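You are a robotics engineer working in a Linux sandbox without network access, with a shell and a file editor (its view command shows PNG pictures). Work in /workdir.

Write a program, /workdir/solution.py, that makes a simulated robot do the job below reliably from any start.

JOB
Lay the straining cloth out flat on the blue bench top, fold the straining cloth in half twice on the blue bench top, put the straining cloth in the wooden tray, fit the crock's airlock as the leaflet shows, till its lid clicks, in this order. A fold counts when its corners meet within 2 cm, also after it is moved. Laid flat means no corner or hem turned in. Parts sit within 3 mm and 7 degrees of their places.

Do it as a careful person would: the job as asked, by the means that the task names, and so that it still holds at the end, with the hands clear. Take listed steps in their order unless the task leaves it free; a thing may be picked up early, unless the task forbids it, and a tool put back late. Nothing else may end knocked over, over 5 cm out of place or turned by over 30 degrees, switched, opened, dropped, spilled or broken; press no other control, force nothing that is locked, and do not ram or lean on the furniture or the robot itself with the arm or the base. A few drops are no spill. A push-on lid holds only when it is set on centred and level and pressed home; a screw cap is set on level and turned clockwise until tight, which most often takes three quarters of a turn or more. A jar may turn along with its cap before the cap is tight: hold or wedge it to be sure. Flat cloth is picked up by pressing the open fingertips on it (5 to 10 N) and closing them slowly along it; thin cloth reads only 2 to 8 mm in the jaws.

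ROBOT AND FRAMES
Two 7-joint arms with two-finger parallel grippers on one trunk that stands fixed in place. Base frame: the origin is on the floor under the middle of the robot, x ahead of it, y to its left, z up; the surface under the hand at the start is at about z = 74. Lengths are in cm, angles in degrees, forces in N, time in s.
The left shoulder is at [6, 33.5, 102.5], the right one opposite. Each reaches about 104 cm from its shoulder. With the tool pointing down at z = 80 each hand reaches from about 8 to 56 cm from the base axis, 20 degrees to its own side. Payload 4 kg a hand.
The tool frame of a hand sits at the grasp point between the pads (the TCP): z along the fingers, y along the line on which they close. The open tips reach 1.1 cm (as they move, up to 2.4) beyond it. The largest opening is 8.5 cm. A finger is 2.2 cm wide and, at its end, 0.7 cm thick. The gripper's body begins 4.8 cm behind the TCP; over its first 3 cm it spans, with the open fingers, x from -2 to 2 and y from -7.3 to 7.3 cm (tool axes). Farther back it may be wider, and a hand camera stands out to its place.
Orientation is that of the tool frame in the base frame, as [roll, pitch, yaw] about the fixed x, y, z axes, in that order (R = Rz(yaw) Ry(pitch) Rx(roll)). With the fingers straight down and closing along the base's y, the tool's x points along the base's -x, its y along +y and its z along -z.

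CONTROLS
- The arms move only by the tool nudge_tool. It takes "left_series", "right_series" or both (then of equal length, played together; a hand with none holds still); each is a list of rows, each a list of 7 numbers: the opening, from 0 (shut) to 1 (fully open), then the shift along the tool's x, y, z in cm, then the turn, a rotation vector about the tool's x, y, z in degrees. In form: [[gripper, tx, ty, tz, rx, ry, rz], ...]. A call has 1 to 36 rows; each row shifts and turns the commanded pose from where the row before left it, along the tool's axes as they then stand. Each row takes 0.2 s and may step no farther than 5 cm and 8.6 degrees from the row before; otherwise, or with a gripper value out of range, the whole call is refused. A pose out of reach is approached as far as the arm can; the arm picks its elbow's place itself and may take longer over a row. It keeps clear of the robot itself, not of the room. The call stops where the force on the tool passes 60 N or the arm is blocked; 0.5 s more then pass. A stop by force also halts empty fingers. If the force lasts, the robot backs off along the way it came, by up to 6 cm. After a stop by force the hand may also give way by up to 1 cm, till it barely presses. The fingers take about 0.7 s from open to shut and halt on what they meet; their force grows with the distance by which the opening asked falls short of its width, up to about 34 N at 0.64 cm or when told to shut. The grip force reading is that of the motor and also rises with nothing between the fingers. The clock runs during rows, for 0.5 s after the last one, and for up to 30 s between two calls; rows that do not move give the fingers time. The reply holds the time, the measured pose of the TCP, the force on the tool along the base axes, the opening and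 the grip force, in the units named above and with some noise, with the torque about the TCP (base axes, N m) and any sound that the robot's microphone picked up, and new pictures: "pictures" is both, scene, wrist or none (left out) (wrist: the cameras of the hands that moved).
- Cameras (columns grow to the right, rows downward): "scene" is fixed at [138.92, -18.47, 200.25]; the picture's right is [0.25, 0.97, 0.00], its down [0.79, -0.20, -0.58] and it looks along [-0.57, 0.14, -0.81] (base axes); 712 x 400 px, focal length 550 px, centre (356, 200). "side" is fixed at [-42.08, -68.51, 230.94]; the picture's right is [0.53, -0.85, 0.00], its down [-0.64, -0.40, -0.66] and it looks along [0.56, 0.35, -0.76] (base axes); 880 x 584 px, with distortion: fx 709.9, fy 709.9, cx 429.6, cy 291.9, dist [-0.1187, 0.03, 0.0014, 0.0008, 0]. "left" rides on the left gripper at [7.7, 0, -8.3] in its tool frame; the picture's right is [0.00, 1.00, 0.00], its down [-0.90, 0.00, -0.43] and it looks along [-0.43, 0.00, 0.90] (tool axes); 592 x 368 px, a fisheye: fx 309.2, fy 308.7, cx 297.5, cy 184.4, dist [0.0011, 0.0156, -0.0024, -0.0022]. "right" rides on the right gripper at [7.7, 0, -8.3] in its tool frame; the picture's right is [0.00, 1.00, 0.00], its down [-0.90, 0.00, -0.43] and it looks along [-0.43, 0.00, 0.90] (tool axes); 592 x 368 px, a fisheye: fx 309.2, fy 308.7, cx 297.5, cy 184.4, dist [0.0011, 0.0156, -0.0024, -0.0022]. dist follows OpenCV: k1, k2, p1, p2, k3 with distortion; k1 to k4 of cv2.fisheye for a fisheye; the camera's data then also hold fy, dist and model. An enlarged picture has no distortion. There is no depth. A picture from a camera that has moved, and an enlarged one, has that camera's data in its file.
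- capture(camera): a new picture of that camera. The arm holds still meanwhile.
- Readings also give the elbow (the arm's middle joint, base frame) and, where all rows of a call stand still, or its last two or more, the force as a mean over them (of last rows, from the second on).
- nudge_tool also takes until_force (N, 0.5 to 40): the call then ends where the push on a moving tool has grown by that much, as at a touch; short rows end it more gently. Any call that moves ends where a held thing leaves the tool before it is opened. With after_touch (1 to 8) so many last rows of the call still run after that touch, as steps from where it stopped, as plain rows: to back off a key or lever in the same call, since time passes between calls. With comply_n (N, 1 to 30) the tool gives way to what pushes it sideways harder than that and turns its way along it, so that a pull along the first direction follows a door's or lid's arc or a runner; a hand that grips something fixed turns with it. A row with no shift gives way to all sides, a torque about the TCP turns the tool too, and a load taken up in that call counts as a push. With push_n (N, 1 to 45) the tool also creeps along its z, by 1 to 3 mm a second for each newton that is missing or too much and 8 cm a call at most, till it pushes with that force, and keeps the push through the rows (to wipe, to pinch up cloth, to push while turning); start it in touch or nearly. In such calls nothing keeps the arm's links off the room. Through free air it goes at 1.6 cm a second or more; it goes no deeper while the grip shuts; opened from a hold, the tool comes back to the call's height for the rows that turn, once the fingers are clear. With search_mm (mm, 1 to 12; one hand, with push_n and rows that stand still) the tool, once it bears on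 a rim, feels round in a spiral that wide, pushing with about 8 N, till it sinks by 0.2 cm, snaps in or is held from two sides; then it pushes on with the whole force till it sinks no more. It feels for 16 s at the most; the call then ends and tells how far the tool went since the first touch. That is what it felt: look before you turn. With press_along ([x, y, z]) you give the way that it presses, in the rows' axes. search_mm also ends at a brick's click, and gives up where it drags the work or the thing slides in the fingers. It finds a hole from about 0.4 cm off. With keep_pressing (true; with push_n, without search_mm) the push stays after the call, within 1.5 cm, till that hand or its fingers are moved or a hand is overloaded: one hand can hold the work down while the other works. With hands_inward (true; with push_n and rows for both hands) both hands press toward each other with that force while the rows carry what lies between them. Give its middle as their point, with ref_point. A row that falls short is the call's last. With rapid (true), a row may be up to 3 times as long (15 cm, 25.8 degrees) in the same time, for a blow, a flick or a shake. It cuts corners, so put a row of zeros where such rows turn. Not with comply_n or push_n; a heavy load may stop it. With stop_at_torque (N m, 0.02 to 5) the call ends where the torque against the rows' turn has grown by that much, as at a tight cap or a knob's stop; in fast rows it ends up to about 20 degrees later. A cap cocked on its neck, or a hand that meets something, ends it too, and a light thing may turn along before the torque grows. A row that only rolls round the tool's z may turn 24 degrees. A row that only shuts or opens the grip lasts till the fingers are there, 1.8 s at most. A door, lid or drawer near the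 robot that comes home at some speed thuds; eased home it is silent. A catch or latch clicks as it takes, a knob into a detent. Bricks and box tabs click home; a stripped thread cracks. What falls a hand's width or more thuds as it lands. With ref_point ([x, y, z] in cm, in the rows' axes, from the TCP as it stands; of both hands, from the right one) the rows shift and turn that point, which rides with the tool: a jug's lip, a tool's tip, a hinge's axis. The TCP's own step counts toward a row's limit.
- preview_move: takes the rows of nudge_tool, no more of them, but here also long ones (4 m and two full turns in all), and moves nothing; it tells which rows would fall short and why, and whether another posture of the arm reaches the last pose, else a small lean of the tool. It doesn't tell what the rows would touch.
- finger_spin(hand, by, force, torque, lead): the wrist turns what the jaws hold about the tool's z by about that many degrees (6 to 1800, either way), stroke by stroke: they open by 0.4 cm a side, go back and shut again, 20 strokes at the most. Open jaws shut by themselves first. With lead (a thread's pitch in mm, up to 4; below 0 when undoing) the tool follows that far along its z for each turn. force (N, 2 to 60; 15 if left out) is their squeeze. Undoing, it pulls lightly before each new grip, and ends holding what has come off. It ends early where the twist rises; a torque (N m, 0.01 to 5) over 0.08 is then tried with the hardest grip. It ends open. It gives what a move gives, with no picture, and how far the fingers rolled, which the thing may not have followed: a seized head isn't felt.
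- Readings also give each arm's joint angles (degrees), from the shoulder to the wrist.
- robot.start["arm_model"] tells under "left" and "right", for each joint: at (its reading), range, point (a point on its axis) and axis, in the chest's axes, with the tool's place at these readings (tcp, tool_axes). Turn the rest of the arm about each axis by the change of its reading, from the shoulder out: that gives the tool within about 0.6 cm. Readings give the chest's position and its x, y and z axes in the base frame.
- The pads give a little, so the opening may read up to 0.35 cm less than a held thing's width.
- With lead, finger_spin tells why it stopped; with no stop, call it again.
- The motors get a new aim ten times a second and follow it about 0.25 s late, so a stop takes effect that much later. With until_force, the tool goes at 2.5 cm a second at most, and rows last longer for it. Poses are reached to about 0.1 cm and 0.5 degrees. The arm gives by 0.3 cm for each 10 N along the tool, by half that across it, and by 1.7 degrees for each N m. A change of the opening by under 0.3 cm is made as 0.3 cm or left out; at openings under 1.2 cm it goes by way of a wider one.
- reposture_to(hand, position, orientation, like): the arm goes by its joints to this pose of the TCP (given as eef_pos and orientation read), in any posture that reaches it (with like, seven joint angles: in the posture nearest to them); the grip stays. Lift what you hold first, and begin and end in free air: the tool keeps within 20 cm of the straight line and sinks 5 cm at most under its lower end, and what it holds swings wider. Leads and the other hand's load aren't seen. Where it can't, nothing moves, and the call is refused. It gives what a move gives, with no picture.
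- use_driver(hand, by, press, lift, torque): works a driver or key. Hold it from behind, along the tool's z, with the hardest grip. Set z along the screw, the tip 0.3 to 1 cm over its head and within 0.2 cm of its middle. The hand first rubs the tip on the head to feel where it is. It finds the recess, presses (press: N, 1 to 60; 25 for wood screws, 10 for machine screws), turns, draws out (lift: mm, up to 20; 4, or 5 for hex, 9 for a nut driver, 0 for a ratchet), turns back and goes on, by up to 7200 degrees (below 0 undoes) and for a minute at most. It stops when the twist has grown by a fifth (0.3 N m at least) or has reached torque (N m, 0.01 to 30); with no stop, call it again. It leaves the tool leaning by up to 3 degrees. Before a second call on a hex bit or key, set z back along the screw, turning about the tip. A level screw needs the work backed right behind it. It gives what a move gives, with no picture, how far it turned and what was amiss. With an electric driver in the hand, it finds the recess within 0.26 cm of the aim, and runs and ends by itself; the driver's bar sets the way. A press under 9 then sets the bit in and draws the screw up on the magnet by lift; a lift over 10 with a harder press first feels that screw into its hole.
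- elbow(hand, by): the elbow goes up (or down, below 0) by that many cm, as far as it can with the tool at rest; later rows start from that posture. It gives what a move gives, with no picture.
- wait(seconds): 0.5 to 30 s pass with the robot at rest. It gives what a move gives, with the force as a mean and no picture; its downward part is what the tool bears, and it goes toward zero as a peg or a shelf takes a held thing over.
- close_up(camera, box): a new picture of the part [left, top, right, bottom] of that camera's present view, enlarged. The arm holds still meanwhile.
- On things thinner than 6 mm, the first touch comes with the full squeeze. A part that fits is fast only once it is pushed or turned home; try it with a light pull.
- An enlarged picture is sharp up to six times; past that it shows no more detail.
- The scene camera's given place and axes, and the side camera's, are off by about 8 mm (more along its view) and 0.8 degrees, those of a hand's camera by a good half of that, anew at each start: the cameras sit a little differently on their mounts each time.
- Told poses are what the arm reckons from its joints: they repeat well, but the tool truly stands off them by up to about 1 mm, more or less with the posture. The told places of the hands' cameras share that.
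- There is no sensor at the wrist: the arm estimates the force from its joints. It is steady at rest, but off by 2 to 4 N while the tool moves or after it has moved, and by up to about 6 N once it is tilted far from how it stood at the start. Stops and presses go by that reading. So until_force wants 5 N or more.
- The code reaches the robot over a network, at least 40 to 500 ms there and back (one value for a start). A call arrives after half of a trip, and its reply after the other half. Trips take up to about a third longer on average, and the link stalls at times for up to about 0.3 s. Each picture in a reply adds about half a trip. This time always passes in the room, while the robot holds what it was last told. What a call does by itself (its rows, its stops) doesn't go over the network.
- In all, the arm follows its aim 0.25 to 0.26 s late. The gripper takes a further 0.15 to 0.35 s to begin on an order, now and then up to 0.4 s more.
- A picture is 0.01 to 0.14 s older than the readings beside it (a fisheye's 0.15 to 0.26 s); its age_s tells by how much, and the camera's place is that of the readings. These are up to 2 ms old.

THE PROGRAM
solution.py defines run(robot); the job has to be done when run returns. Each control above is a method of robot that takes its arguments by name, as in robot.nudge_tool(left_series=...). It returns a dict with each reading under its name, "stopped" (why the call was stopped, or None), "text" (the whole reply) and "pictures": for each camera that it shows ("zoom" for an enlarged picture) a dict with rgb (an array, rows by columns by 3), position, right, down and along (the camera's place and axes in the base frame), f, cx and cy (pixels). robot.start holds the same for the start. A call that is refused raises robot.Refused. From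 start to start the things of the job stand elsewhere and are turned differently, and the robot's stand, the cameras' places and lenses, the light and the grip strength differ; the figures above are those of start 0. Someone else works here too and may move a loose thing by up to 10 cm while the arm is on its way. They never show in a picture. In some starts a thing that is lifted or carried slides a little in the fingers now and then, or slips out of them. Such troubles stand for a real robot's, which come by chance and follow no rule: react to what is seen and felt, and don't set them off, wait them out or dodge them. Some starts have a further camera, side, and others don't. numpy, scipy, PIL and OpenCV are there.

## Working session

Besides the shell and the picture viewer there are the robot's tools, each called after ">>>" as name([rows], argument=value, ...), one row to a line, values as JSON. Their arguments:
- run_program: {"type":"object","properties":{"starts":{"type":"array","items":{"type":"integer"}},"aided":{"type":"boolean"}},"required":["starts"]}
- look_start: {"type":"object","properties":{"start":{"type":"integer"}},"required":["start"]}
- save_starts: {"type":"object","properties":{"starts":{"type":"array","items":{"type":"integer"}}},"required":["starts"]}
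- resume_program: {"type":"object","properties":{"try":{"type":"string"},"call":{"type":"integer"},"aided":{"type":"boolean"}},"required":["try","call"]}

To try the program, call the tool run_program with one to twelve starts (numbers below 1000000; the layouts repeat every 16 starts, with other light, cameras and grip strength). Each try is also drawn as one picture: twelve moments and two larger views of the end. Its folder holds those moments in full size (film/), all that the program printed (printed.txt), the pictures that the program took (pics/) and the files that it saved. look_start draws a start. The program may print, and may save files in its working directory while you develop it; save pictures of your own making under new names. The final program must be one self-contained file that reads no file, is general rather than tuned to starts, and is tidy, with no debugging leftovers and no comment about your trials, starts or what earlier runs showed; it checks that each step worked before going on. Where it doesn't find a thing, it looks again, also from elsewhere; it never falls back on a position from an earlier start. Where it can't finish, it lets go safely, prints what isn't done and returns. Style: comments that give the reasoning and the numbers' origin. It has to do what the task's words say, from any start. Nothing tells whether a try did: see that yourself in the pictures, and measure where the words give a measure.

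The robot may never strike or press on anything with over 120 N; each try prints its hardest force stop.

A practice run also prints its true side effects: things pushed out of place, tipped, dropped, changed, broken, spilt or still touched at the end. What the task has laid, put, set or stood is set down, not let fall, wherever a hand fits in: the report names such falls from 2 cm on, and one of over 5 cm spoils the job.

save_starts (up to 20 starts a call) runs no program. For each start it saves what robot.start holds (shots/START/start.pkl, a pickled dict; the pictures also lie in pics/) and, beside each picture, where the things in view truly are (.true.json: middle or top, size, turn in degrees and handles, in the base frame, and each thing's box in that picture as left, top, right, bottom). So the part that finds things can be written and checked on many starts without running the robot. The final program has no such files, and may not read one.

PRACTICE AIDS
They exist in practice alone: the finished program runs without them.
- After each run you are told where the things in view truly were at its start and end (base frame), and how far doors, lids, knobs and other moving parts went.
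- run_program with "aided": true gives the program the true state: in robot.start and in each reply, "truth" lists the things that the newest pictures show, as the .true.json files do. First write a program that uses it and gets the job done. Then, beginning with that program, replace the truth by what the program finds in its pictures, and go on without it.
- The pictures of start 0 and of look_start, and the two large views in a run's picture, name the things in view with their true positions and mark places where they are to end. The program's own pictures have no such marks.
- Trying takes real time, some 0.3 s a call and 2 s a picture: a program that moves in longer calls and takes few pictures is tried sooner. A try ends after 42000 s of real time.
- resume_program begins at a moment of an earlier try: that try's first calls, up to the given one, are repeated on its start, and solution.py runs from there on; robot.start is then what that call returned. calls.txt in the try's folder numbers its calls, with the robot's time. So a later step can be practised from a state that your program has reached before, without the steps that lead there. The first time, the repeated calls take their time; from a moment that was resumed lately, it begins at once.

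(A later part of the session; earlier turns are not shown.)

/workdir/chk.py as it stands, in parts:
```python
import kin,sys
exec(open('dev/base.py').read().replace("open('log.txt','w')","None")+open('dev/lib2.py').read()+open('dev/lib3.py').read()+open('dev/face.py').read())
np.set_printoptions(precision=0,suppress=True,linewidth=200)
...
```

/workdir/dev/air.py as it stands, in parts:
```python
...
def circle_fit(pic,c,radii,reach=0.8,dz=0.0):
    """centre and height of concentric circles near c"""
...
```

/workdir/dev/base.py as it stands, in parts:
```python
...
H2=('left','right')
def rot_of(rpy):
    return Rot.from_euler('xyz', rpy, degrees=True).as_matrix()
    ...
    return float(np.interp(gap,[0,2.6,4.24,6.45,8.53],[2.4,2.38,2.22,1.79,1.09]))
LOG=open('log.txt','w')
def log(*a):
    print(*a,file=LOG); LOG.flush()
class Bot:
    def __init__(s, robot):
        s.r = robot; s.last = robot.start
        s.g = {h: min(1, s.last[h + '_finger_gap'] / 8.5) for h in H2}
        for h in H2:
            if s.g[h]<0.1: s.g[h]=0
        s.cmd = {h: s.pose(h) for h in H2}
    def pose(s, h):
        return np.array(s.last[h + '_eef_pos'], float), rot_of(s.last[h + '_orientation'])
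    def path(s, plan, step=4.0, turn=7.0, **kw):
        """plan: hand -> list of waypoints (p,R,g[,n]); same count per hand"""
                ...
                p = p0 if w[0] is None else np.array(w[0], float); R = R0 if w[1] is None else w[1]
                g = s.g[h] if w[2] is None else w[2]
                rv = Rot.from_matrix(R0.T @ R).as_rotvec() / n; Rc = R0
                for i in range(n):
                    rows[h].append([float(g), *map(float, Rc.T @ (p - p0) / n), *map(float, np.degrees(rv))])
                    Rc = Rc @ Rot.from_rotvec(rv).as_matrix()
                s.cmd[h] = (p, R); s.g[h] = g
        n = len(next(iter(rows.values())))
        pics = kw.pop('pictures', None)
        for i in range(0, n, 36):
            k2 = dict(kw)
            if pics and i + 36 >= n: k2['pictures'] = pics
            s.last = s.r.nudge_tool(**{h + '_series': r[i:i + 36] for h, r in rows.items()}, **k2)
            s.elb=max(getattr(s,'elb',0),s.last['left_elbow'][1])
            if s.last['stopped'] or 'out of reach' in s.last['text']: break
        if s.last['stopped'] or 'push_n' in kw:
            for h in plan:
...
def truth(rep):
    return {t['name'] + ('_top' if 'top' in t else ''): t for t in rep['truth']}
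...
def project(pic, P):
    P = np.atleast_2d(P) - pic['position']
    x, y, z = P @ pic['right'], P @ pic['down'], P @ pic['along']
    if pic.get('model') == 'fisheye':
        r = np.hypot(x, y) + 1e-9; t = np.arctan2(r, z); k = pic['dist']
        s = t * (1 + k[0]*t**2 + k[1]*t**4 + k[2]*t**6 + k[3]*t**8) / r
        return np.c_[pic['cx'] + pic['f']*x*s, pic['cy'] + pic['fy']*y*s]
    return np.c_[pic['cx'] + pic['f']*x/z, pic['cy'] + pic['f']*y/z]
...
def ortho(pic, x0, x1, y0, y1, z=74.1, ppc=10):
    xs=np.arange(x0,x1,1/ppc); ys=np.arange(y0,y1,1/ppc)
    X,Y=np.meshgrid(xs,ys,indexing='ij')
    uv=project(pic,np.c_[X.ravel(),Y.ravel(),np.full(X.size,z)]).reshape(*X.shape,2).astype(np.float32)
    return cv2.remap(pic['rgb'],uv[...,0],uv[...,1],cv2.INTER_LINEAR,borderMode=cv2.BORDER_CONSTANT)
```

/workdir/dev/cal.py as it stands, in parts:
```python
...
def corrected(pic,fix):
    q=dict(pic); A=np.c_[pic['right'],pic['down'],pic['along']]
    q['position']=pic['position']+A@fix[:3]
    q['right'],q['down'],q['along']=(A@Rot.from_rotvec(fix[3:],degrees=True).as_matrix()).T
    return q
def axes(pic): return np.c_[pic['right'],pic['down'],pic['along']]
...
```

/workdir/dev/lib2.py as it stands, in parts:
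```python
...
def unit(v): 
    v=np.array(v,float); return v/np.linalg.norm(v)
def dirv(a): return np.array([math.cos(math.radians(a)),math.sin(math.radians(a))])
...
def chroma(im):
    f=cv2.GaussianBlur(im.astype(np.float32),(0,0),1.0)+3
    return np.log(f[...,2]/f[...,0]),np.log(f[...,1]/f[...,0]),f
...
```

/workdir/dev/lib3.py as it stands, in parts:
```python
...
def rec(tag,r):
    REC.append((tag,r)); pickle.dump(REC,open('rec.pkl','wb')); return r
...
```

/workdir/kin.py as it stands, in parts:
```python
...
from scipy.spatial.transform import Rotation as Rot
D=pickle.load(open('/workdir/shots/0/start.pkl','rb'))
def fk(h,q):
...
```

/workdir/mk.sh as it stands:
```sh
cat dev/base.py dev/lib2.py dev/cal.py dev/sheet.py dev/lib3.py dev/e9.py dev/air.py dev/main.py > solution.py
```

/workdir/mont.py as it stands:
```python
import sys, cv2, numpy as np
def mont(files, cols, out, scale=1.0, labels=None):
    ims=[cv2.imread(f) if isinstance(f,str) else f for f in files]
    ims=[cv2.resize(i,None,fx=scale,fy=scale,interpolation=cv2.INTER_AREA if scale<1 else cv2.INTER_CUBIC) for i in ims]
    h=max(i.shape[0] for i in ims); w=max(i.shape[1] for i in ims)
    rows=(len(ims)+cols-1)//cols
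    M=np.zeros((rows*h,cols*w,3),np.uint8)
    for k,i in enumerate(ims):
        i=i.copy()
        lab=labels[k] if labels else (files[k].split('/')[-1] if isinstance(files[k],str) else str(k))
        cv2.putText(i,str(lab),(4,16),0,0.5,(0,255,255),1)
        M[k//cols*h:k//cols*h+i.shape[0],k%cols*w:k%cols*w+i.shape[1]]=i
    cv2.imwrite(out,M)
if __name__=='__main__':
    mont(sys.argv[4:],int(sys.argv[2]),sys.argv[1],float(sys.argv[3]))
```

```bash
cd /workdir; cat > /tmp/fc.py <<'E'
import pickle,glob,sys,time
sys.path.insert(0,'/workdir')
exec(open('dev/base.py').read().replace("open('log.txt','w')","None")+open('dev/lib2.py').read()+open('dev/cal.py').read()+open('dev/lib3.py').read()+open('dev/air.py').read())
from mont import mont
np.set_printoptions(precision=2,suppress=True,linewidth=200)
def outline(gap,zt=1.1,hw=1.1,t=0.7):
    P=[];Q=[];ID=[]
    for s in (1,-1):
        g=gap/2; ring=[(hw,g+t,zt-1.6),(hw,g+t,zt),(hw,g,zt),(-hw,g,zt),(-hw,g,zt-3.4)]
        for e,(a,b) in enumerate(zip(ring,ring[1:])):
            a=np.array(a)*[1,s,1]; b=np.array(b)*[1,s,1]
            for k in np.linspace(0.15,0.85,10): P.append(a+(b-a)*k); Q.append(unit(b-a)*0.05*s); ID.append(e)
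    return np.array(P),np.array(Q),np.array(ID)
def fcal(pic,p,R,gap,**kw):
    L=cv2.GaussianBlur(np.log(pic['rgb'].astype(np.float32).max(2)+15),(0,0),0.8)
    P,Q,ID=outline(gap,**kw); P=p+P@R.T; Q=Q@R.T
    uv=project(pic,P); t=project(pic,P+Q)-uv; t/=np.linalg.norm(t,axis=1)[:,None]; n=np.c_[-t[:,1],t[:,0]]
    def rise(uv,w): 
        f=lambda q:ndi.map_coordinates(L,[q[...,1],q[...,0]],order=1,mode='nearest')
        return f(uv+n*w)-f(uv-n*w)
    def cost(f): return -np.clip(rise(project(corrected(pic,f),P),2.0),-0.3,0.5).mean()
    best=None
    for dz in np.arange(-1.2,1.21,0.2):
        for roll in (-1,0,1):
            g=np.arange(-1.3,1.31,0.07); D=np.stack(np.meshgrid(g,g),-1).reshape(-1,2); A=axes(pic)
            q=corrected(pic,np.array([0,0,dz,0,0,roll])); X=(P[None]-(D@A[:,:2].T)[:,None]).reshape(-1,3)
            s=np.clip(rise(project(q,X).reshape(len(D),-1,2),2.0),-0.3,0.5).mean(1)
            if best is None or s.max()>best[0]: best=(s.max(),np.r_[D[s.argmax()],dz,0,0,roll])
    fix=best[1]
    for reach in (4,2.5,1.5):
        uv=project(corrected(pic,fix),P); d=np.arange(-reach,reach+0.01,0.1); r=rise(uv+d[:,None,None]*n,0.7); e=uv+d[r.argmax(0)][:,None]*n; w=r.max(0)>0.1
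        res=lambda f:((project(corrected(pic,f),P)-e)*n).sum(1)
        fix=least_squares(lambda f:np.r_[res(f)*w/0.6,f/[.3,.3,.4,.3,.3,.3]],fix,loss='soft_l1').x
    return fix,best[0],res(fix),ID,project(corrected(pic,fix),P)
if __name__=='__main__':
  F=[];E=[];ims=[]
  for i in range(16):
    D=pickle.load(open('shots/%d/start.pkl'%i,'rb'))
    for h in H2:
        pic=D['pictures'][h]; fix,s,r,ID,uv=fcal(pic,np.array(D[h+'_eef_pos']),rot_of(D[h+'_orientation']),D[h+'_finger_gap'])
        print(i,h[0],fix,round(s,2),np.array([np.median(r[ID==k]) for k in range(4)])); F.append(fix); E.append([np.median(r[ID==k]) for k in range(4)])
        if i in(0,7):
            im=cv2.resize(pic['rgb'][190:368,110:500,::-1],None,fx=3,fy=3,interpolation=cv2.INTER_CUBIC)
            for q in uv: cv2.circle(im,tuple(((q-[110,190]+0.5)*3-0.5).round().astype(int)),1,(0,0,255),-1)
            ims.append(im)
  print(np.mean(F,0),np.std(F,0),np.mean(E,0)); mont(ims[::3],1,'v/a.png',0.8)
E
time python3 /tmp/fc.py
```

```text
0 l [-0.06 -0.41 -0.02  0.16 -0.22 -0.07] 0.28 [ 0.03  0.42 -0.49  0.32]
0 r [0.46 0.67 0.14 3.02 0.15 0.19] 0.28 [ 0.42  0.51 -0.88  0.99]
1 l [ 0.06  0.54 -0.2   3.    0.11 -0.13] 0.38 [-0.54  0.46 -1.37  0.79]
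1 r [ 0.48  0.22 -0.74  1.34 -0.1  -0.2 ] 0.36 [-0.97  0.38 -1.19  0.91]
2 l [-0.1   0.12 -0.84  3.2   0.15  0.05] 0.31 [-1.57  0.34 -0.85  0.98]
2 r [-0.39 -0.49 -0.24 -0.03 -0.62 -0.22] 0.31 [-0.17 -0.04  0.36  0.64]
3 l [ 0.07 -0.09  0.28 -0.07 -1.26  0.36] 0.32 [ 0.31  0.15 -0.28  0.55]
3 r [ 0.53  0.29  0.59  1.42 -1.29  1.5 ] 0.32 [-1.53  0.37 -0.54  0.56]
4 l [0.09 0.65 0.32 5.14 0.12 0.21] 0.31 [-1.93  0.36 -0.77  1.42]
4 r [-0.11  0.81 -0.48  3.7  -0.29  0.03] 0.35 [-0.25  0.75 -0.87  1.02]
5 l [ 0.07  0.01  0.87  1.37 -0.12  0.5 ] 0.31 [-0.19  0.51 -1.46  1.1 ]
5 r [-0.63  0.87 -0.38  2.03 -0.14 -0.07] 0.35 [-0.59  0.62 -1.25  0.63]
6 l [-0.26  0.56 -0.24  4.5   0.11  0.03] 0.29 [ 1.06  0.44 -0.56  1.03]
6 r [-0.14  0.64 -0.13  4.25  0.34  0.09] 0.32 [-0.45  0.32 -0.8   1.04]
7 l [ 0.43 -0.45  0.2  -0.17 -2.53  0.26] 0.34 [-0.44  0.05 -0.26  0.28]
7 r [-0.18  0.37 -0.15  3.85  0.12  0.65] 0.34 [-0.43  0.57 -1.04  0.84]
8 l [ 0.14  0.2   0.36  4.08  0.19 -0.23] 0.34 [-1.53  0.34 -1.08  1.1 ]
8 r [ 0.52 -0.05  0.47  0.77 -0.26 -0.03] 0.3 [ 1.23  0.4  -0.82  1.18]
9 l [-0.04  0.23 -0.36  2.71  0.06  0.23] 0.31 [-1.65  0.5  -0.96  0.86]
9 r [-0.27 -0.22 -0.37  0.06 -0.46 -0.06] 0.27 [-0.07  0.27 -0.67  0.04]
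10 l [-0.14  0.64 -0.36  3.17  0.09 -0.04] 0.38 [-0.35  0.42 -1.28  1.05]
10 r [-0.34  0.36  0.33  3.93  0.18  0.36] 0.32 [-0.66  0.5  -1.06  1.07]
11 l [0.52 0.87 0.73 3.03 0.05 0.12] 0.41 [-0.52  0.53 -1.39  0.79]
11 r [0.   0.98 0.15 3.9  0.34 0.29] 0.32 [-2.16  0.32 -0.86  1.03]
12 l [-0.13  0.64 -0.13  3.9   0.06  0.12] 0.3 [-0.61  0.39 -1.    0.91]
12 r [0.04 0.24 0.34 3.53 0.35 0.02] 0.32 [-0.62  0.33 -1.11  0.99]
13 l [-0.21  0.64 -0.52  2.57  0.06 -0.  ] 0.33 [-0.52  0.36 -1.22  0.86]
13 r [ 0.73  0.58 -0.06  1.74 -0.63  0.62] 0.33 [-0.53  0.75 -0.65  0.55]
14 l [-0.37  0.4   0.02  3.61  0.08  0.15] 0.32 [-1.36  0.69 -1.    0.94]
14 r [ 0.02 -0.06  0.68  2.32 -0.09  0.49] 0.33 [-0.37  0.47 -1.37  1.  ]
15 l [-0.07  0.74 -0.54  3.15  0.18  0.27] 0.32 [-1.68  0.59 -0.83  0.85]
15 r [-0.17  0.35 -0.89  1.99 -0.34 -0.06] 0.36 [-0.17  0.4  -1.22  0.88]
[ 0.02  0.34 -0.04  2.54 -0.18  0.17] [0.31 0.39 0.45 1.48 0.58 0.33] [-0.59  0.42 -0.9   0.85]
real	0m19.485s
user	0m16.411s
sys	0m3.234s
```

View /workdir/v/a.png

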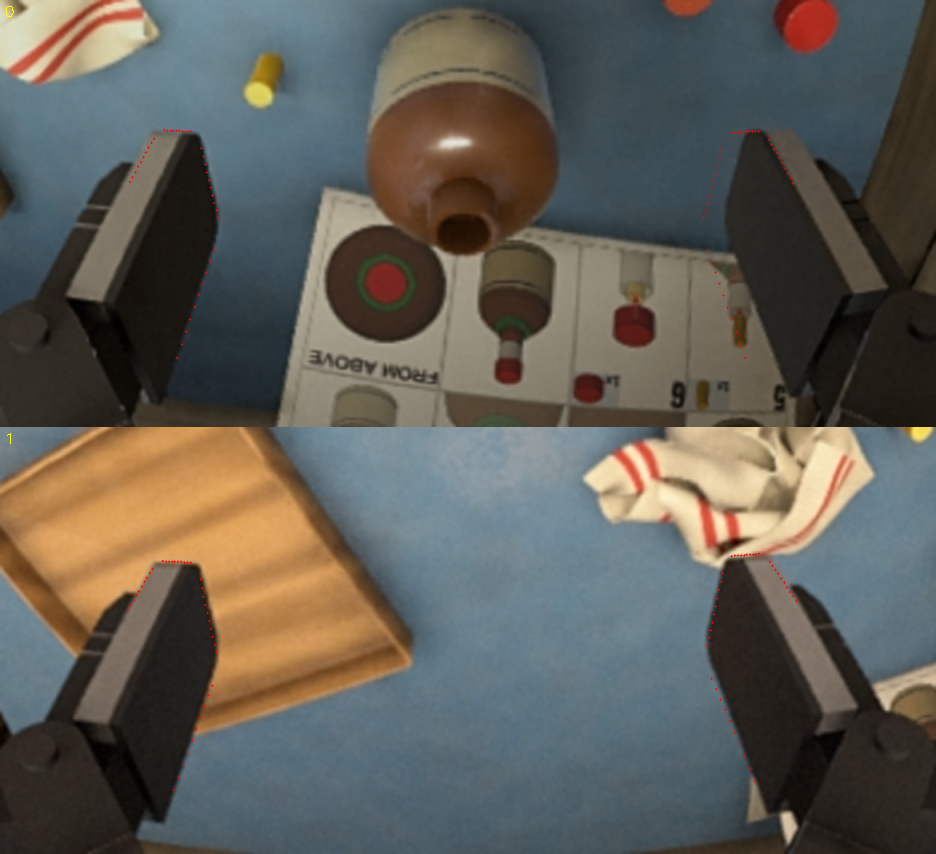

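```bash
cd /workdir; cat > /tmp/fc2.py <<'E'
exec(open('/tmp/fc.py').read().split("def outline")[0])
def outline(d):
    g,t,zt,h1,h2,g2=d; P=[];Q=[];ID=[]
    for s in (1,-1):
        ring=[(h1,g+t,zt-1.0),(h1,g+t,zt),(h1,g,zt),(-h2,g,zt),(-h2,g2,zt-3.5)]
        for e,(a,b) in enumerate(zip(ring,ring[1:])):
            a=np.array(a)*[1,s,1]; b=np.array(b)*[1,s,1]
            for k in np.linspace(0.2,0.8,(5,6,12,16)[e]): P.append(a+(b-a)*k); Q.append(unit(b-a)*0.05*s); ID.append(e)
    return np.array(P),np.array(Q),np.array(ID)
SIG=np.array([.3,.3,.4,.3,.3,.3])
def fcal(pic,p,R,d,fix=None):
    L=cv2.GaussianBlur(np.log(pic['rgb'].astype(np.float32).max(2)+15),(0,0),0.8)
    P,Q,ID=outline(d); P=p+P@R.T; Q=Q@R.T
    uv=project(pic,P); t=project(pic,P+Q)-uv; t/=np.linalg.norm(t,axis=1)[:,None]; n=np.c_[-t[:,1],t[:,0]]
    def rise(uv,w): 
        f=lambda q:ndi.map_coordinates(L,[q[...,1],q[...,0]],order=1,mode='nearest')
        return f(uv+n*w)-f(uv-n*w)
    best=(0,fix)
    if fix is None:
      for dz in np.arange(-1.6,1.61,0.2):
        for roll in (-0.7,0.7):
            g=np.arange(-1.3,1.31,0.07); D=np.stack(np.meshgrid(g,g),-1).reshape(-1,2); A=axes(pic)
            q=corrected(pic,np.array([0,0,dz,0,0,roll])); X=(P[None]-(D@A[:,:2].T)[:,None]).reshape(-1,3)
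            s=np.clip(rise(project(q,X).reshape(len(D),-1,2),2.5),-0.3,0.4).mean(1)
            if s.max()>best[0]: best=(s.max(),np.r_[D[s.argmax()],dz,0,0,roll])
    fix=best[1]
    for reach in (4,3):
        uv=project(corrected(pic,fix),P); dd=np.arange(-reach,reach+0.01,0.1); L=np.exp(L) if reach==4 else L; r=rise(uv+dd[:,None,None]*n,0.7); e=uv+dd[r.argmax(0)][:,None]*n; w=r.max(0)>8
        res=lambda f:((project(corrected(pic,f),P)-e)*n).sum(1)
        fix=least_squares(lambda f:np.r_[res(f)*w/2,f/SIG],fix,loss='soft_l1').x
    return fix,best[0],e,n,w,ID
if __name__=='__main__':
  S=[]
  for i in range(16):
    D=pickle.load(open('shots/%d/start.pkl'%i,'rb')); f='runs/012_start%d/rec.pkl'%i; RC=dict(pickle.load(open(f,'rb'))) if glob.glob(f) else {}
    for h in H2:
        pic=dict(D['pictures'][h])
        if RC: pic['rgb']=np.median([RC['cal%d'%k+h]['pictures'][h]['rgb'] for k in range(5)],0).astype(np.uint8)
        A=axes(pic); R=A@np.c_[[0,1,0],[-0.9026,0,-0.4305],[-0.4305,0,0.9026]].T
        S.append([pic,np.array(D[h+'_eef_pos']),rot_of(D[h+'_orientation']),None])
  d=np.array([4.26,0.7,1.1,1.1,1.1,4.26])
  for it in range(3):
    O=[fcal(pic,p,R,d,None if it<2 else f) for pic,p,R,f in S]
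    def res(x):
        P=outline(x[:6])[0]; r=[]
        for k,((pic,p,R,_),o) in enumerate(zip(S,O)):
            f=x[6+6*k:12+6*k]; r+=[((project(corrected(pic,f),p+P@R.T)-o[2])*o[3]).sum(1)*o[4]/0.7,f/SIG]
        return np.concatenate(r)
    from scipy.sparse import lil_matrix
    m=len(O[0][2])+6; J=lil_matrix((m*len(S),6+6*len(S))); J[:,:6]=1
    for k in range(len(S)): J[k*m:k*m+m,6+6*k:12+6*k]=1
    x=least_squares(res,np.r_[d,np.concatenate([o[0] for o in O])],loss='soft_l1',jac_sparsity=J).x; d=x[:6]; F=x[6:].reshape(-1,6)
    for s,f in zip(S,F): s[3]=f
    r=res(x).reshape(len(S),m)[:,:-6]*0.7
    print(it,d,F.mean(0),F.std(0),np.median(abs(r),1)); print(np.median(r,0))
  pickle.dump((d,F),open('/tmp/fc.pkl','wb'))
E
time python3 /tmp/fc2.py
```

```text
0 [ 3.41  0.67 -0.82  2.25 -0.69  3.41] [-0.05  0.01 -0.02  0.01  0.05  0.04] [0.22 0.18 0.36 0.19 0.3  0.24] [0.14 0.13 0.2  0.16 0.17 0.19 0.13 0.11 0.16 0.4  0.15 0.15 0.08 0.11 0.16 0.15 0.14 0.14 0.11 0.17 0.15 0.17 0.14 0.15 0.13 0.11 0.16 0.15 0.11 0.16 0.17 0.17]
[ 0.    0.    0.    0.    0.1   0.   -0.01 -0.07  0.22  0.27 -0.14 -0.03  0.02 -0.06 -0.03 -0.16 -0.15 -0.09 -0.08 -0.11 -0.07  0.05  0.27  0.06  0.04 -0.03  0.    0.03  0.02  0.03  0.04  0.03  0.04
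  0.03 -0.   -0.03  0.02  0.05 -0.08  0.    0.    0.    0.    0.01 -0.12 -0.15 -0.04  0.06  0.11 -0.03  0.   -0.07 -0.02 -0.06  0.05 -0.01 -0.03 -0.06 -0.08 -0.06  0.1   0.42 -0.03 -0.03 -0.02 -0.02
  0.    0.06 -0.02 -0.08 -0.03 -0.03 -0.04 -0.03 -0.04 -0.05  0.01  0.05]
1 [ 2.99  0.61 -1.73  2.93 -1.56  2.99] [-0.05  0.01 -0.02  0.06  0.06  0.05] [0.2  0.16 0.32 0.18 0.31 0.25] [0.14 0.15 0.18 0.13 0.14 0.17 0.12 0.13 0.16 0.3  0.14 0.13 0.11 0.11 0.15 0.14 0.1  0.16 0.12 0.13 0.14 0.16 0.18 0.16 0.15 0.15 0.18 0.15 0.15 0.17 0.18 0.16]
[-2.45  0.    0.46  0.38  0.37  0.   -0.02 -0.02  0.27  0.13 -0.05 -0.03 -0.01 -0.02 -0.02 -0.04 -0.05 -0.04  0.05 -0.04 -0.07  0.02  0.07  0.03  0.05  0.06  0.03  0.01  0.01  0.06  0.   -0.02 -0.
  0.05 -0.02 -0.02  0.04  0.08  0.03 -2.41 -0.35  0.28  0.32  0.11 -0.11 -0.09 -0.06  0.14  0.02 -0.06  0.08 -0.02  0.01 -0.04  0.06  0.02 -0.    0.02 -0.04  0.01 -0.09  0.15 -0.02 -0.01 -0.06 -0.02
 -0.01 -0.06 -0.01 -0.01 -0.02 -0.05 -0.01  0.    0.02 -0.04 -0.07  0.06]
2 [ 2.6   0.56 -2.58  3.55 -2.35  2.61] [-0.04  0.   -0.01  0.08  0.06  0.05] [0.18 0.14 0.27 0.28 0.34 0.24] [0.16 0.18 0.15 0.11 0.13 0.16 0.22 0.16 0.14 0.37 0.15 0.13 0.15 0.14 0.14 0.16 0.1  0.19 0.15 0.13 0.14 0.14 0.16 0.18 0.13 0.14 0.17 0.14 0.14 0.17 0.22 0.16]
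[-2.37 -2.37  1.37  1.2   1.17 -0.    0.   -0.08  0.22  0.18 -0.07 -0.05  0.03 -0.02  0.02 -0.05 -0.11 -0.02  0.01 -0.04 -0.07  0.01  0.07  0.12  0.1   0.07  0.11  0.07 -0.1   0.06 -0.01 -0.05 -0.1
 -0.07 -0.1  -0.08 -0.06  0.71  0.   -2.27 -2.16  0.93  0.94  1.   -0.19 -0.09 -0.14  0.13  0.1  -0.03  0.03  0.01  0.01  0.    0.05  0.03 -0.02 -0.   -0.05  0.04 -0.05  0.13  0.07  0.05  0.    0.02
 -0.01 -0.05 -0.   -0.1  -0.08 -0.05 -0.04 -0.13 -0.2  -0.02  0.31  0.  ]
real	0m32.269s
user	0m32.128s
sys	0m0.260s
```

```bash
cd /workdir; sed -i 's/return np.concatenate(r)/r[-1]=r[-1]+0; return np.concatenate(r)/; s/P=outline(x\[:6\])\[0\]/P=outline(np.r_[x[:3],1.1,x[4:6]])[0]/; s/d=x\[:6\];/d=np.r_[x[:3],1.1,x[4:6]];/' /tmp/fc2.py; time python3 /tmp/fc2.py | cut -c1-200 | grep -v "^ "
cat > /tmp/fc3.py <<'E'
exec(open('/tmp/fc2.py').read().split("if __name__")[0])
d,F=pickle.load(open('/tmp/fc.pkl','rb')); E0=[];E1=[]
for i in range(16):
    f='runs/012_start%d/rec.pkl'%i
    if not glob.glob(f): continue
    RC=dict(pickle.load(open(f,'rb'))); e0=[];e1=[]
    for k in range(5):
        r=RC['cal%dleft'%k]; pic=r['pictures']['left']; T=truth(r)
        for key in ('ring',):
            P=PART[key]
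            if P['name'] not in T: continue
            c=np.r_[T[P['name']]['centre'][:2],74+P['h']]
            a,s=circle_fit(corrected(pic,F[2*i]),c,P['rings'],1.0); a0,s0=circle_fit(pic,c,P['rings'],1.3)
            if s>0.5: e1.append((a-c)[:2]); e0.append((a0-c)[:2])
    print(i,F[2*i],np.array(e1).ravel()); E0+=e0;E1+=e1
print(np.std(E0,0),np.std(E1,0),np.mean(E1,0))
E
python3 /tmp/fc3.py
```

```text
0 [4.09 0.8  0.7  1.1  0.77 4.09] [-0.07  0.06  0.02  0.01  0.07  0.05] [0.29 0.23 0.44 0.12 0.24 0.24] [0.15 0.13 0.2  0.16 0.18 0.2  0.12 0.11 0.17 0.38 0.16 0.11 0.1  0.12 0.14 0.15 0.12 0.14 0.1  
[ 0.    0.    0.    0.    0.14  0.    0.   -0.03  0.27  0.24 -0.07 -0.01 -0.01 -0.04 -0.05 -0.18 -0.15 -0.08 -0.09 -0.11 -0.07  0.05  0.27  0.05  0.04 -0.03 -0.01  0.04  0.02  0.03  0.06  0.04  0.06
1 [4.1  0.82 0.7  1.1  0.77 4.1 ] [-0.07  0.05  0.01  0.01  0.09  0.05] [0.29 0.23 0.44 0.11 0.22 0.24] [0.16 0.16 0.15 0.16 0.14 0.2  0.14 0.14 0.2  0.25 0.15 0.13 0.11 0.18 0.14 0.15 0.13 0.16 0.17 
[-1.37  0.18  0.06  0.15  0.12  0.   -0.02 -0.    0.31  0.13  0.01 -0.07  0.02 -0.03 -0.03 -0.06 -0.12 -0.04  0.02 -0.05 -0.09 -0.02  0.12  0.05  0.03  0.02 -0.05 -0.01  0.06  0.03  0.03  0.11  0.01
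2 [4.1  0.82 0.7  1.1  0.77 4.1 ] [-0.07  0.05  0.01  0.01  0.08  0.05] [0.29 0.23 0.44 0.11 0.23 0.25] [0.16 0.14 0.14 0.17 0.13 0.18 0.13 0.14 0.18 0.3  0.15 0.12 0.12 0.14 0.14 0.17 0.12 0.15 0.17 
[-1.62  0.07  0.14  0.17  0.05  0.    0.    0.    0.23  0.15 -0.05 -0.07  0.01 -0.02 -0.04 -0.12 -0.11 -0.    0.01 -0.03 -0.08 -0.    0.1   0.01  0.02 -0.01 -0.03  0.05  0.09  0.07  0.09  0.08  0.04
0 [-0.28 -0.07  0.42  0.21  0.01  0.02] [ 0.12 -0.23  0.04  0.09 -0.19 -0.25 -0.22 -0.3 ]
1 [ 0.04  0.16 -0.25  0.17  0.08 -0.2 ] [-0.01  0.23 -0.21 -0.02 -0.07 -0.1   0.12  0.12  0.06  0.08]
2 [-0.14 -0.32 -0.7   0.01  0.27 -0.1 ] [ 0.    0.09 -0.24  0.01 -0.18 -0.08  0.06  0.05  0.07  0.  ]
3 [-0.24  0.12  0.22 -0.08  0.    0.55] [ 0.38 -0.11 -0.01  0.36  0.02  0.31  0.05 -0.53  0.02 -0.65]
4 [ 0.04 -0.08  0.46  0.12  0.29 -0.04] [ 0.12  0.16 -0.15  0.15 -0.12  0.14  0.11  0.    0.01 -0.19]
5 [ 0.02 -0.03  0.74  0.08  0.1   0.4 ] [-0.22 -0.08 -0.04 -0.31 -0.03 -0.33 -0.03  0.06 -0.02  0.12]
7 [-0.18 -0.14  0.14  0.21 -0.01  0.06] [ 0.28 -0.12  0.14  0.01  0.11 -0.28  0.13 -0.35]
8 [ 0.11 -0.32  0.46  0.16  0.2  -0.32] [ 0.56 -0.08 -0.02  0.23  0.07  0.19  0.05 -0.17  0.16 -0.2 ]
9 [-0.05 -0.13 -0.31  0.   -0.03  0.02] [-0.39 -0.19 -0.12 -0.05 -0.41  0.14 -0.46  0.02]
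11 [0.47 0.5  0.63 0.07 0.16 0.04] [-0.55 -0.23 -0.16 -0.52 -0.35  0.1  -0.49  0.15]
13 [-0.21  0.28 -0.57  0.04  0.06 -0.02] [ 0.08 -0.04 -0.02 -0.11 -0.01 -0.11  0.18 -0.12]
14 [-0.37 -0.11  0.08  0.07  0.1   0.14] [ 0.19 -0.04  0.12  0.    0.15 -0.02]
[0.31 0.3 ] [0.21 0.21] [-0.02 -0.06]
real	0m29.701s
user	0m29.690s
sys	0m0.206s
```

```bash
cd /workdir; python3 - <<'E'
import sys,pickle,glob
exec(open('dev/base.py').read().replace("open('log.txt','w')","None")+open('dev/lib2.py').read()); from mont import *
ims=[]
for s in (7,8,11):
    R=dict(pickle.load(open('runs/012_start%d/rec.pkl'%s,'rb')))
    for h in ('right','left'):
        pic=R['cal0'+h]['pictures'][h]; y=-21 if h=='right' else 21
        ims.append(ortho(pic,25,90,y-58,y+58,74,5)[:,:,::-1].copy())
mont(ims,2,'v/a.png',1)
E
grep -o '"name": "[^"]*"[^}]*' shots/0/pics/000_left.true.json | cut -c1-260 | head -12
```

```text
"name": "straining cloth", "centre": [51.3, -13.0, 76.1], "corners": [[40.0, -9.0, 74.8], [50.7, -24.7, 74.1], [55.4, -24.0, 75.1], [59.3, -3.7, 74.1]], "top_z": 80.2, "own_corners": [[45.2, -5.8, 74.1], [41.4, -16.4, 74.7], [50.7, -24.7, 74.1], [53.1, -5.4, 7
"name": "blue bench top", "top": [72.0, -9.9, 74.0], "size": [124.0, 68.0], "yaw": -90.0
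"name": "wooden tray", "top": [65.2, -36.8, 74.4], "size": [24.4, 25.4], "yaw": -82.0
"name": "cider crock", "centre": [62.9, 17.5, 81.6], "size": [11.5, 11.5, 15.2], "yaw": -142.0, "tilt": 0, "foot_top_z": [74.0, 89.2], "box": [262, 194, 344, 296]
"name": "green neck ring", "centre": [42.8, 41.2, 74.5], "size": [5.5, 5.5, 1.1], "yaw": -165.0, "tilt": 0, "foot_top_z": [74.0, 75.1], "box": [439, 89, 476, 130]
"name": "rubber bung", "centre": [54.8, 31.9, 75.4], "size": [3.5, 3.5, 2.8], "yaw": 72.0, "tilt": 0, "foot_top_z": [74.0, 76.8], "box": [385, 172, 409, 196]
"name": "airlock cup", "centre": [47.1, 22.2, 77.5], "size": [3.4, 3.4, 7.0], "yaw": 139.0, "tilt": 0, "foot_top_z": [74.0, 81.0], "box": [325, 123, 353, 157]
"name": "yellow float", "centre": [61.8, 4.2, 76.0], "size": [1.8, 1.8, 4.0], "yaw": -25.0, "tilt": 0, "foot_top_z": [74.0, 78.0], "box": [212, 213, 229, 235]
"name": "red airlock lid", "centre": [57.8, 41.7, 75.1], "size": [4.1, 4.1, 2.2], "yaw": 44.0, "tilt": 0, "foot_top_z": [74.0, 76.2], "box": [432, 184, 459, 213]
"name": "drilled block", "centre": [45.5, 31.1, 75.5], "size": [6.4, 6.4, 3.0], "yaw": -90.0, "tilt": 0, "foot_top_z": [74.0, 77.0], "box": [371, 100, 426, 149]
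"name": "wooden tray", "centre": [65.2, -36.8, 75.7], "size": [26.0, 27.0, 3.5], "yaw": -82.0, "tilt": 0, "foot_top_z": [74.0, 77.5], "box": [-12, 155, 119, 295]
```

View /workdir/v/a.png

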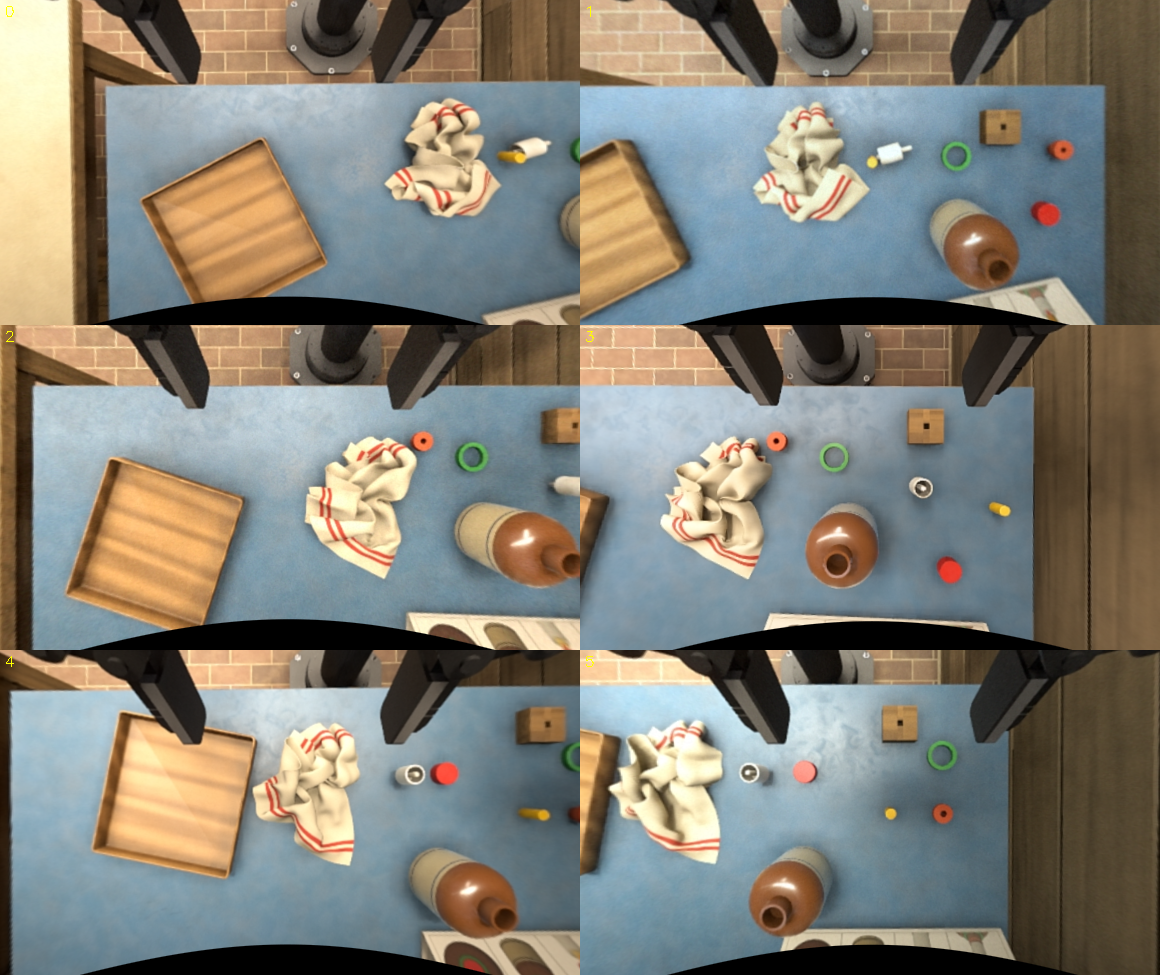

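```bash
cd /workdir; python3 - <<'E'
import sys,pickle,glob,json,collections
exec(open('dev/base.py').read().replace("open('log.txt','w')","None")+open('dev/lib2.py').read())
np.set_printoptions(precision=2,suppress=True,linewidth=200)
S=collections.defaultdict(list)
for f in glob.glob('runs/012_*/rec.pkl'):
    R=dict(pickle.load(open(f,'rb')))
    for k in range(5):
      for h in H2:
        r=R['cal%d%s'%(k,h)]; pic=r['pictures'][h]; T=truth(r); br,gr,ff=chroma(pic['rgb']); v=np.log(ff.max(2))
        m=br>0.15; ref=np.array([np.median(br[m]),np.median(gr[m]),np.median(v[m])]); S['bench'].append(np.r_[ref,0,0,0])
        for n,t in T.items():
            if 'foot_top_z' not in t or 'leaf' in n: continue
            c=np.array(t['centre']); z=t['foot_top_z'][1]; rr={'green neck ring':2.35,'rubber bung':1.1,'airlock cup':1.55,'yellow float':0.3,'red airlock lid':1.0,'drilled block':2,'cider crock':4.2,'wooden tray':7}[n]
            if n=='cider crock': z=86
            if n=='wooden tray': z=74.4
            uv=project(pic,np.array([np.r_[c[:2]+dirv(a)*rr,z] for a in range(0,360,20)])).round().astype(int)
            if uv.min()<5 or uv[:,0].max()>585 or uv[:,1].max()>240: continue
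            q=np.array([np.median(x[uv[:,1],uv[:,0]]) for x in (br,gr,v)]); S[n].append(np.r_[q,q-ref])
for n,a in S.items():
    a=np.array(a); print('%-16s'%n,len(a),*[np.percentile(a[:,k],[3,50,97]) for k in range(6)])
E
```

```text
bench            120 [0.21 0.27 0.38] [0.14 0.19 0.23] [4.65 5.07 5.3 ] [0. 0. 0.] [0. 0. 0.] [0. 0. 0.]
cider crock      48 [-1.07 -0.83 -0.51] [-0.49 -0.41 -0.25] [4.62 5.   5.28] [-1.3  -1.11 -0.81] [-0.66 -0.59 -0.44] [-0.37 -0.11  0.1 ]
green neck ring  52 [-0.15  0.01  0.3 ] [0.19 0.4  0.6 ] [4.67 5.16 5.51] [-0.38 -0.29 -0.03] [-0.01  0.23  0.41] [-0.38  0.08  0.35]
rubber bung      41 [-1.38 -1.2  -0.7 ] [-0.85 -0.74 -0.38] [4.81 5.36 5.54] [-1.65 -1.46 -1.  ] [-1.03 -0.91 -0.58] [-0.25  0.29  0.52]
airlock cup      56 [-0.17  0.01  0.29] [-0.06  0.01  0.2 ] [4.88 5.3  5.51] [-0.41 -0.28 -0.02] [-0.22 -0.17 -0.01] [-0.2   0.16  0.38]
yellow float     51 [-1.91 -0.58  0.07] [-0.27 -0.02  0.13] [4.85 5.49 5.55] [-2.19 -0.9  -0.24] [-0.45 -0.2  -0.09] [-0.2  0.4  0.7]
red airlock lid  42 [-1.66 -1.24 -0.6 ] [-1.35 -1.07 -0.49] [5.33 5.51 5.55] [-1.92 -1.5  -0.86] [-1.53 -1.23 -0.67] [0.21 0.36 0.59]
drilled block    34 [-0.87 -0.77 -0.68] [-0.33 -0.28 -0.24] [4.98 5.29 5.4 ] [-1.1  -1.02 -0.98] [-0.5  -0.45 -0.44] [-0.05  0.2   0.4 ]
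wooden tray      23 [-0.81 -0.6  -0.4 ] [-0.31 -0.23 -0.09] [5.25 5.41 5.55] [-1.05 -0.87 -0.67] [-0.48 -0.43 -0.27] [0.18 0.34 0.67]
```

```bash
cd /workdir; cut -c1-230 runs/012_start9/log.txt | grep -v "^CAL" | head -80; grep -E "PART|grip|carried|held fit|seat fit|down|search" runs/012_start2/log.txt | cut -c1-200 | tail -22
```

```text
layout 9 23.0
PART ring cost 0.0 lean 10 az 0 az2 0 t 28.4
 bench fit [-0.17  0.02  0.  ] 0.88 [-0.14  0.01  0.1 ] 0.9
 grip l=5.64/30 [1.1, 0.5, -0.3]
 carried l=5.64/30
 held fit [0.09 0.06 0.  ] 0.78 [0.09 0.06 0.  ] 0.78 true [ 0.26  0.04 -0.57] 0 [91.8, 92.9] e [68.34 18.06 92.87]
 seat fit [-0.19  0.08  0.  ] 0.88 [-0.21  0.08 -0.1 ] 0.89
 aim off [ 0. -0.]
 down 2.40 [2.0, -1.3, 1.0] l=5.64/30 left joints allow a turn about the tool's z of: [210.0, -180.0]
 in [73.4 18.2 87.3] 0 [86.8, 87.9] [73.4, 18.1, 81.6]
 set [73.3 18.2 87.3] 0 [86.8, 87.9] [73.4, 18.1, 81.6]
PART bung cost 0.0 lean 10 az 0 az2 0 t 51.5
 bench fit [-0.22  0.04  0.  ] 0.94 [-0.19  0.04  0.1 ] 0.94
 grip l=3.19/17 [0.4, -0.9, 2.1]
 carried l=3.19/17
 held fit [-0.01  0.08 -0.2 ] 0.67 [0.09 0.07 0.  ] 0.66 true [ 0.19  0.12 -1.4 ] 0 [91.8, 94.6] e [68.41 18.08 94.6 ]
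 seat fit [-0.21  0.06  0.  ] 0.89 [-0.23  0.06 -0.1 ] 0.89
 aim off [0.03 0.06]
 down 1.06 [3.3, -1.2, -1.4] l=3.19/17 left joints allow a turn about the tool's z of: [210.0, -180.0] / stopped in row 11 (left hand): the force on the tool changed by as much as was asked; the commanded pose now lies on the row'
 push 12 1.61 [0.3, -0.4, 8.7] left joints allow a turn about the tool's z of: [210.0, -180.0]
 push 22 1.77 [-4.1, -0.5, 21.0] left joints allow a turn about the tool's z of: [210.0, -180.0]
 in [73.4 18.2 89. ] 1 [87.6, 90.5] [73.4, 18.1, 81.6]
 set [73.4 18.1 89. ] 1 [87.6, 90.4] [73.4, 18.1, 81.6]
OFF 0 {'left': [0.42, 0.42]} None [] [[15.8, 51.8, 7.2, 47.6, -3.8, 70.8, -10.9]]
OFF 1 {'left': [0.4, 0.28]} None [] [[16.0, 52.4, 7.4, 46.3, -3.6, 72.0, -11.1]]
OFF 2 {'left': [0.4, 0.42]} None [] [[16.0, 52.9, 7.4, 45.4, -3.6, 72.7, -11.1]]
 press 10 tip z 90.30 [-5.4, 2.3, 10.6] left joints allow a turn about the tool's z of: [200.0, -180.0]
 press 25 tip z 90.30 [-10.2, 3.5, 25.4] left joints allow a turn about the tool's z of: [200.0, -180.0]
 press 40 tip z 90.30 [-15.2, 4.7, 40.3] left joints allow a turn about the tool's z of: [210.0, -180.0]
 press 45 tip z 90.29 [-17.4, 5.3, 44.7] left joints allow a turn about the tool's z of: [210.0, -180.0]
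 pressed [73.4 18.2 89. ] 0 [87.6, 90.4] [73.4, 18.1, 81.6]
PART cup cost 0.0 lean 10 az 0 az2 0 t 96.9
OFF 0 {'left': [2.19, 0.21]} None [] [[0.3, 48.7, 4.9, 65.9, -5.3, 55.7, 5.1]]
 bench fit [-0.22 -0.03  0.  ] 0.89 [-0.33 -0.03 -0.3 ] 0.95
 grip l=3.41/30 [-0.4, -0.5, -1.3]
 carried l=3.41/30
 held fit [-0.26 -0.01 -0.5 ] 0.66 [0.1 0.  0. ] 0.49 true [ 0.26 -0.01 -2.95] 0 [92.9, 99.9] e [68.34 18.11 99.35]
 seat fit [-0.22  0.11  0.  ] 0.93 [-0.21  0.11  0.1 ] 0.93
 aim off [0.01 0.  ]
 down 2.20 [0.6, -0.4, 2.4] l=3.41/29 left joints allow a turn about the tool's z of: [200.0, -180.0]
 push 12 2.21 [-2.3, 0.2, 11.6] left joints allow a turn about the tool's z of: [210.0, -180.0]
 push 22 2.24 [-4.5, 1.0, 21.1] left joints allow a turn about the tool's z of: [210.0, -180.0]
 in [73.4 18.2 91.7] 0 [88.2, 95.2] [73.4, 18.1, 81.6]
 set [73.4 18.2 91.7] 0 [88.2, 95.2] [73.4, 18.1, 81.6]
OFF 0 {'left': [0.42, 0.3]} None [] [[14.9, 50.8, 5.5, 40.9, -2.4, 78.4, -11.4]]
OFF 1 {'left': [0.3, 0.15]} None [] [[14.8, 51.5, 5.5, 39.3, -2.5, 79.5, -11.4]]
 press 10 tip z 95.19 [-3.4, 0.9, 10.5] left joints allow a turn about the tool's z of: [200.0, -180.0]
 press 25 tip z 95.16 [-7.3, 2.2, 25.5] left joints allow a turn about the tool's z of: [200.0, -180.0]
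 press 40 tip z 95.16 [-11.0, 3.1, 40.3] left joints allow a turn about the tool's z of: [200.0, -180.0]
 press 45 tip z 95.26 [-1.4, 0.4, 1.6] left joints allow a turn about the tool's z of: [200.0, -180.0] / stops so far: 1 / stopped in row 8 (left hand): the arm was blocked; the commanded pose is now the measured one
 pressed [73.5 18.1 91.7] 1 [88.2, 95.3] [73.4, 18.1, 81.6]
PART float cost 0.2 lean 15 az 15 az2 0 t 143.3
OFF 0 {'left': [1.12, 1.6]} None [] [[33.2, 15.7, 9.2, 130.2, 19.6, 22.2, -57.1]]
 bench fit [-0.2   0.05  0.  ] 0.9 [0.03 0.07 0.6 ] 0.92
 grip l=1.97/22 [0.3, -0.6, 0.5]
 carried l=1.97/23
 held fit [0.25 0.03 0.3 ] 0.85 [0.13 0.01 0.  ] 0.81 true [ 0.22 -0.05 -1.96] 0 [97.8, 101.8] e [ 68.48  18.05 101.76]
 seat fit [-0.05  0.02  0.  ] 0.85 [-0.06  0.03 -0.4 ] 0.95
 aim off [-0.1   0.08]
 down 2.96 [-0.1, -1.2, -2.9] l=1.97/22 left joints allow a turn about the tool's z of: [210.0, -180.0] / stops so far: 1
 in [73.5 18.1 94.4] 0 [92.4, 96.4] [73.4, 18.1, 81.6]
 set [73.5 18.1 93.6] 1 [91.6, 95.6] [73.4, 18.1, 81.6]
PART lid cost 0.2 lean 15 az 30 az2 0 t 168.3
 bench fit [-0.19  0.    0.  ] 0.96 [-0.17  0.01  0.1 ] 0.97
 grip l=4.15/30 [0.4, 0.4, -1.9]
 carried l=4.15/29
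 held fit [ 0.09 -0.13  0.  ] 0.88 [ 0.09 -0.13  0.  ] 0.88 true [ 0.21 -0.13 -1.1 ] 0 [97.2, 99.4] e [68.49 18.03 99.4 ]
 seat fit [-0.06  0.02  0.  ] 0.86 [-0.07  0.02 -0.3 ] 0.95
 aim off [-0.1   0.16]
 down 0.53 [0.4, -0.8, 0.3] l=4.15/30 left joints allow a turn about the tool's z of: [210.0, -180.0] / stops so far: 1 / stopped in row 8 (left hand): the force on the tool changed by as much as was asked; the commanded pose now 
 push 12 0.63 [-2.7, 0.2, 12.0] left joints allow a turn about the tool's z of: [210.0, -180.0] / stops so far: 1
 push 22 0.74 [-5.0, 0.7, 20.4] left joints allow a turn about the tool's z of: [210.0, -180.0] / heard: snap / stops so far: 1
 in [73.5 18.1 95.1] 0 [94.0, 96.2] [73.4, 18.1, 81.6]
 set [73.5 18.1 95.1] 0 [94.0, 96.2] [73.4, 18.1, 81.6]
OFF 0 {'left': [0.47, 0.45]} None [] [[15.4, 45.3, 3.7, 51.0, 0.8, 68.5, -13.0]]
 press 10 tip z 96.18 [-1.7, -0.8, 9.9] left joints allow a turn about the tool's z of: [210.0, -180.0] / stops so far: 1
 press 25 tip z 96.15 [-5.4, 0.2, 24.9] left joints allow a turn about the tool's z of: [210.0, -180.0] / stops so far: 1
 press 40 tip z 96.13 [-8.1, 1.0, 40.3] left joints allow a turn about the tool's z of: [210.0, -180.0] / stops so far: 1
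 press 45 tip z 96.31 [-1.0, -0.9, 2.4] left joints allow a turn about the tool's z of: [210.0, -180.0] / stops so far: 2 / stopped in row 8 (left hand): the arm was blocked; the commanded pose is now the measured one
 pressed [73.7 18.1 95.1] 1 [94.0, 96.3] [73.4, 18.1, 81.6]
PART ring cost 0.1 lean 10 az 30 az2 0 t 24.9
 grip l=5.65/41 [-1.7, 0.2, -1.0]
 carried l=5.65/42
 held fit [-0.2  -0.21 -0.5 ] 0.79 [ 0.17 -0.28  0.  ] 0.52 true [ 0.37  0.02 -0.48] 0 [91.7, 92.8] e [69.23 15.78 92.78]
 seat fit [-0.61 -0.21  0.  ] 0.7 [-0.69 -0.24 -0.6 ] 0.88
 down 1.11 [2.4, -1.3, -1.7] l=5.65/42 left joints allow a turn about the tool's z of: [210.0, -170.0] / stopped in row 11 (left hand): the force on the tool changed by as much as was asked; the comma
PART bung cost 0.1 lean 10 az -15 az2 -15 t 44.7
 grip l=3.28/22 [-2.2, -1.0, -1.1]
 carried l=3.28/22
 held fit [-0.25 -0.09 -0.6 ] 0.65 [-0.08 -0.16  0.  ] 0.48 true [ 0.38 -0.07 -1.4 ] 2 [91.7, 94.6] e [69.22 17.17 94.5 ]
 seat fit [-0.62 -0.08  0.  ] 0.78 [-0.67 -0.09 -0.5 ] 0.9
 down 0.90 [0.5, -1.5, 0.3] l=3.28/22 left joints allow a turn about the tool's z of: [200.0, -180.0] / stopped in row 10 (left hand): the force on the tool changed by as much as was asked; the comman
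PART cup cost 0.2 lean 30 az -5.816474233800799 az2 0 t 90.2
 grip l=3.32/33 [-1.3, 0.5, 1.8]
 carried l=3.32/33
 held fit [ 0.12 -0.14 -0.6 ] 0.93 [-0.28 -0.08  0.  ] 0.56 true [ 0.03  0.02 -2.6 ] 1 [93.2, 100.3] e [65.37 15.78 99.3 ]
 seat fit [-0.43 -0.17  0.  ] 0.78 [-0.07 -0.16 -0.5 ] 0.86
 down 0.39 [-4.4, -0.7, 4.9] l=3.32/33 left joints allow a turn about the tool's z of: [350.0, -340.0] / stops so far: 1 / stopped in row 8 (left hand): the force on the tool changed by as much as was
```

```bash
cd /workdir; python3 - <<'E'
import sys,pickle,glob
exec(open('dev/base.py').read().replace("open('log.txt','w')","None")+open('dev/lib2.py').read()); from mont import *
R=dict(pickle.load(open('runs/012_start9/rec.pkl','rb'))); ims=[];labs=[]
for st in ('bench','held','seat','set'):
  for k in ('ring','bung','cup','float','lid'):
    im=R[k+'_'+st]['pictures']['zoom']['rgb'][:,:,::-1]; s=200/max(im.shape[:2]); ims.append(cv2.resize(im,None,fx=s,fy=s,interpolation=cv2.INTER_AREA)); labs.append(k+' '+st)
R=dict(pickle.load(open('runs/012_start2/rec.pkl','rb')))
for i,k in enumerate(('lying','cup_held','cup_seat','cup_in')):
    im=R[k]['pictures']['zoom']['rgb'][:,:,::-1]; s=200/max(im.shape[:2]); ims.insert(5+6*i,cv2.resize(im,None,fx=s,fy=s,interpolation=cv2.INTER_AREA)); labs.insert(5+6*i,k)
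mont(ims,6,'v/a.png',1,labs); print(R['lying']['pictures']['zoom'].keys(), im.shape)
E
```

```text
dict_keys(['position', 'right', 'down', 'along', 'f', 'cx', 'cy', 'age_s', 'rgb']) (592, 592, 3)
```

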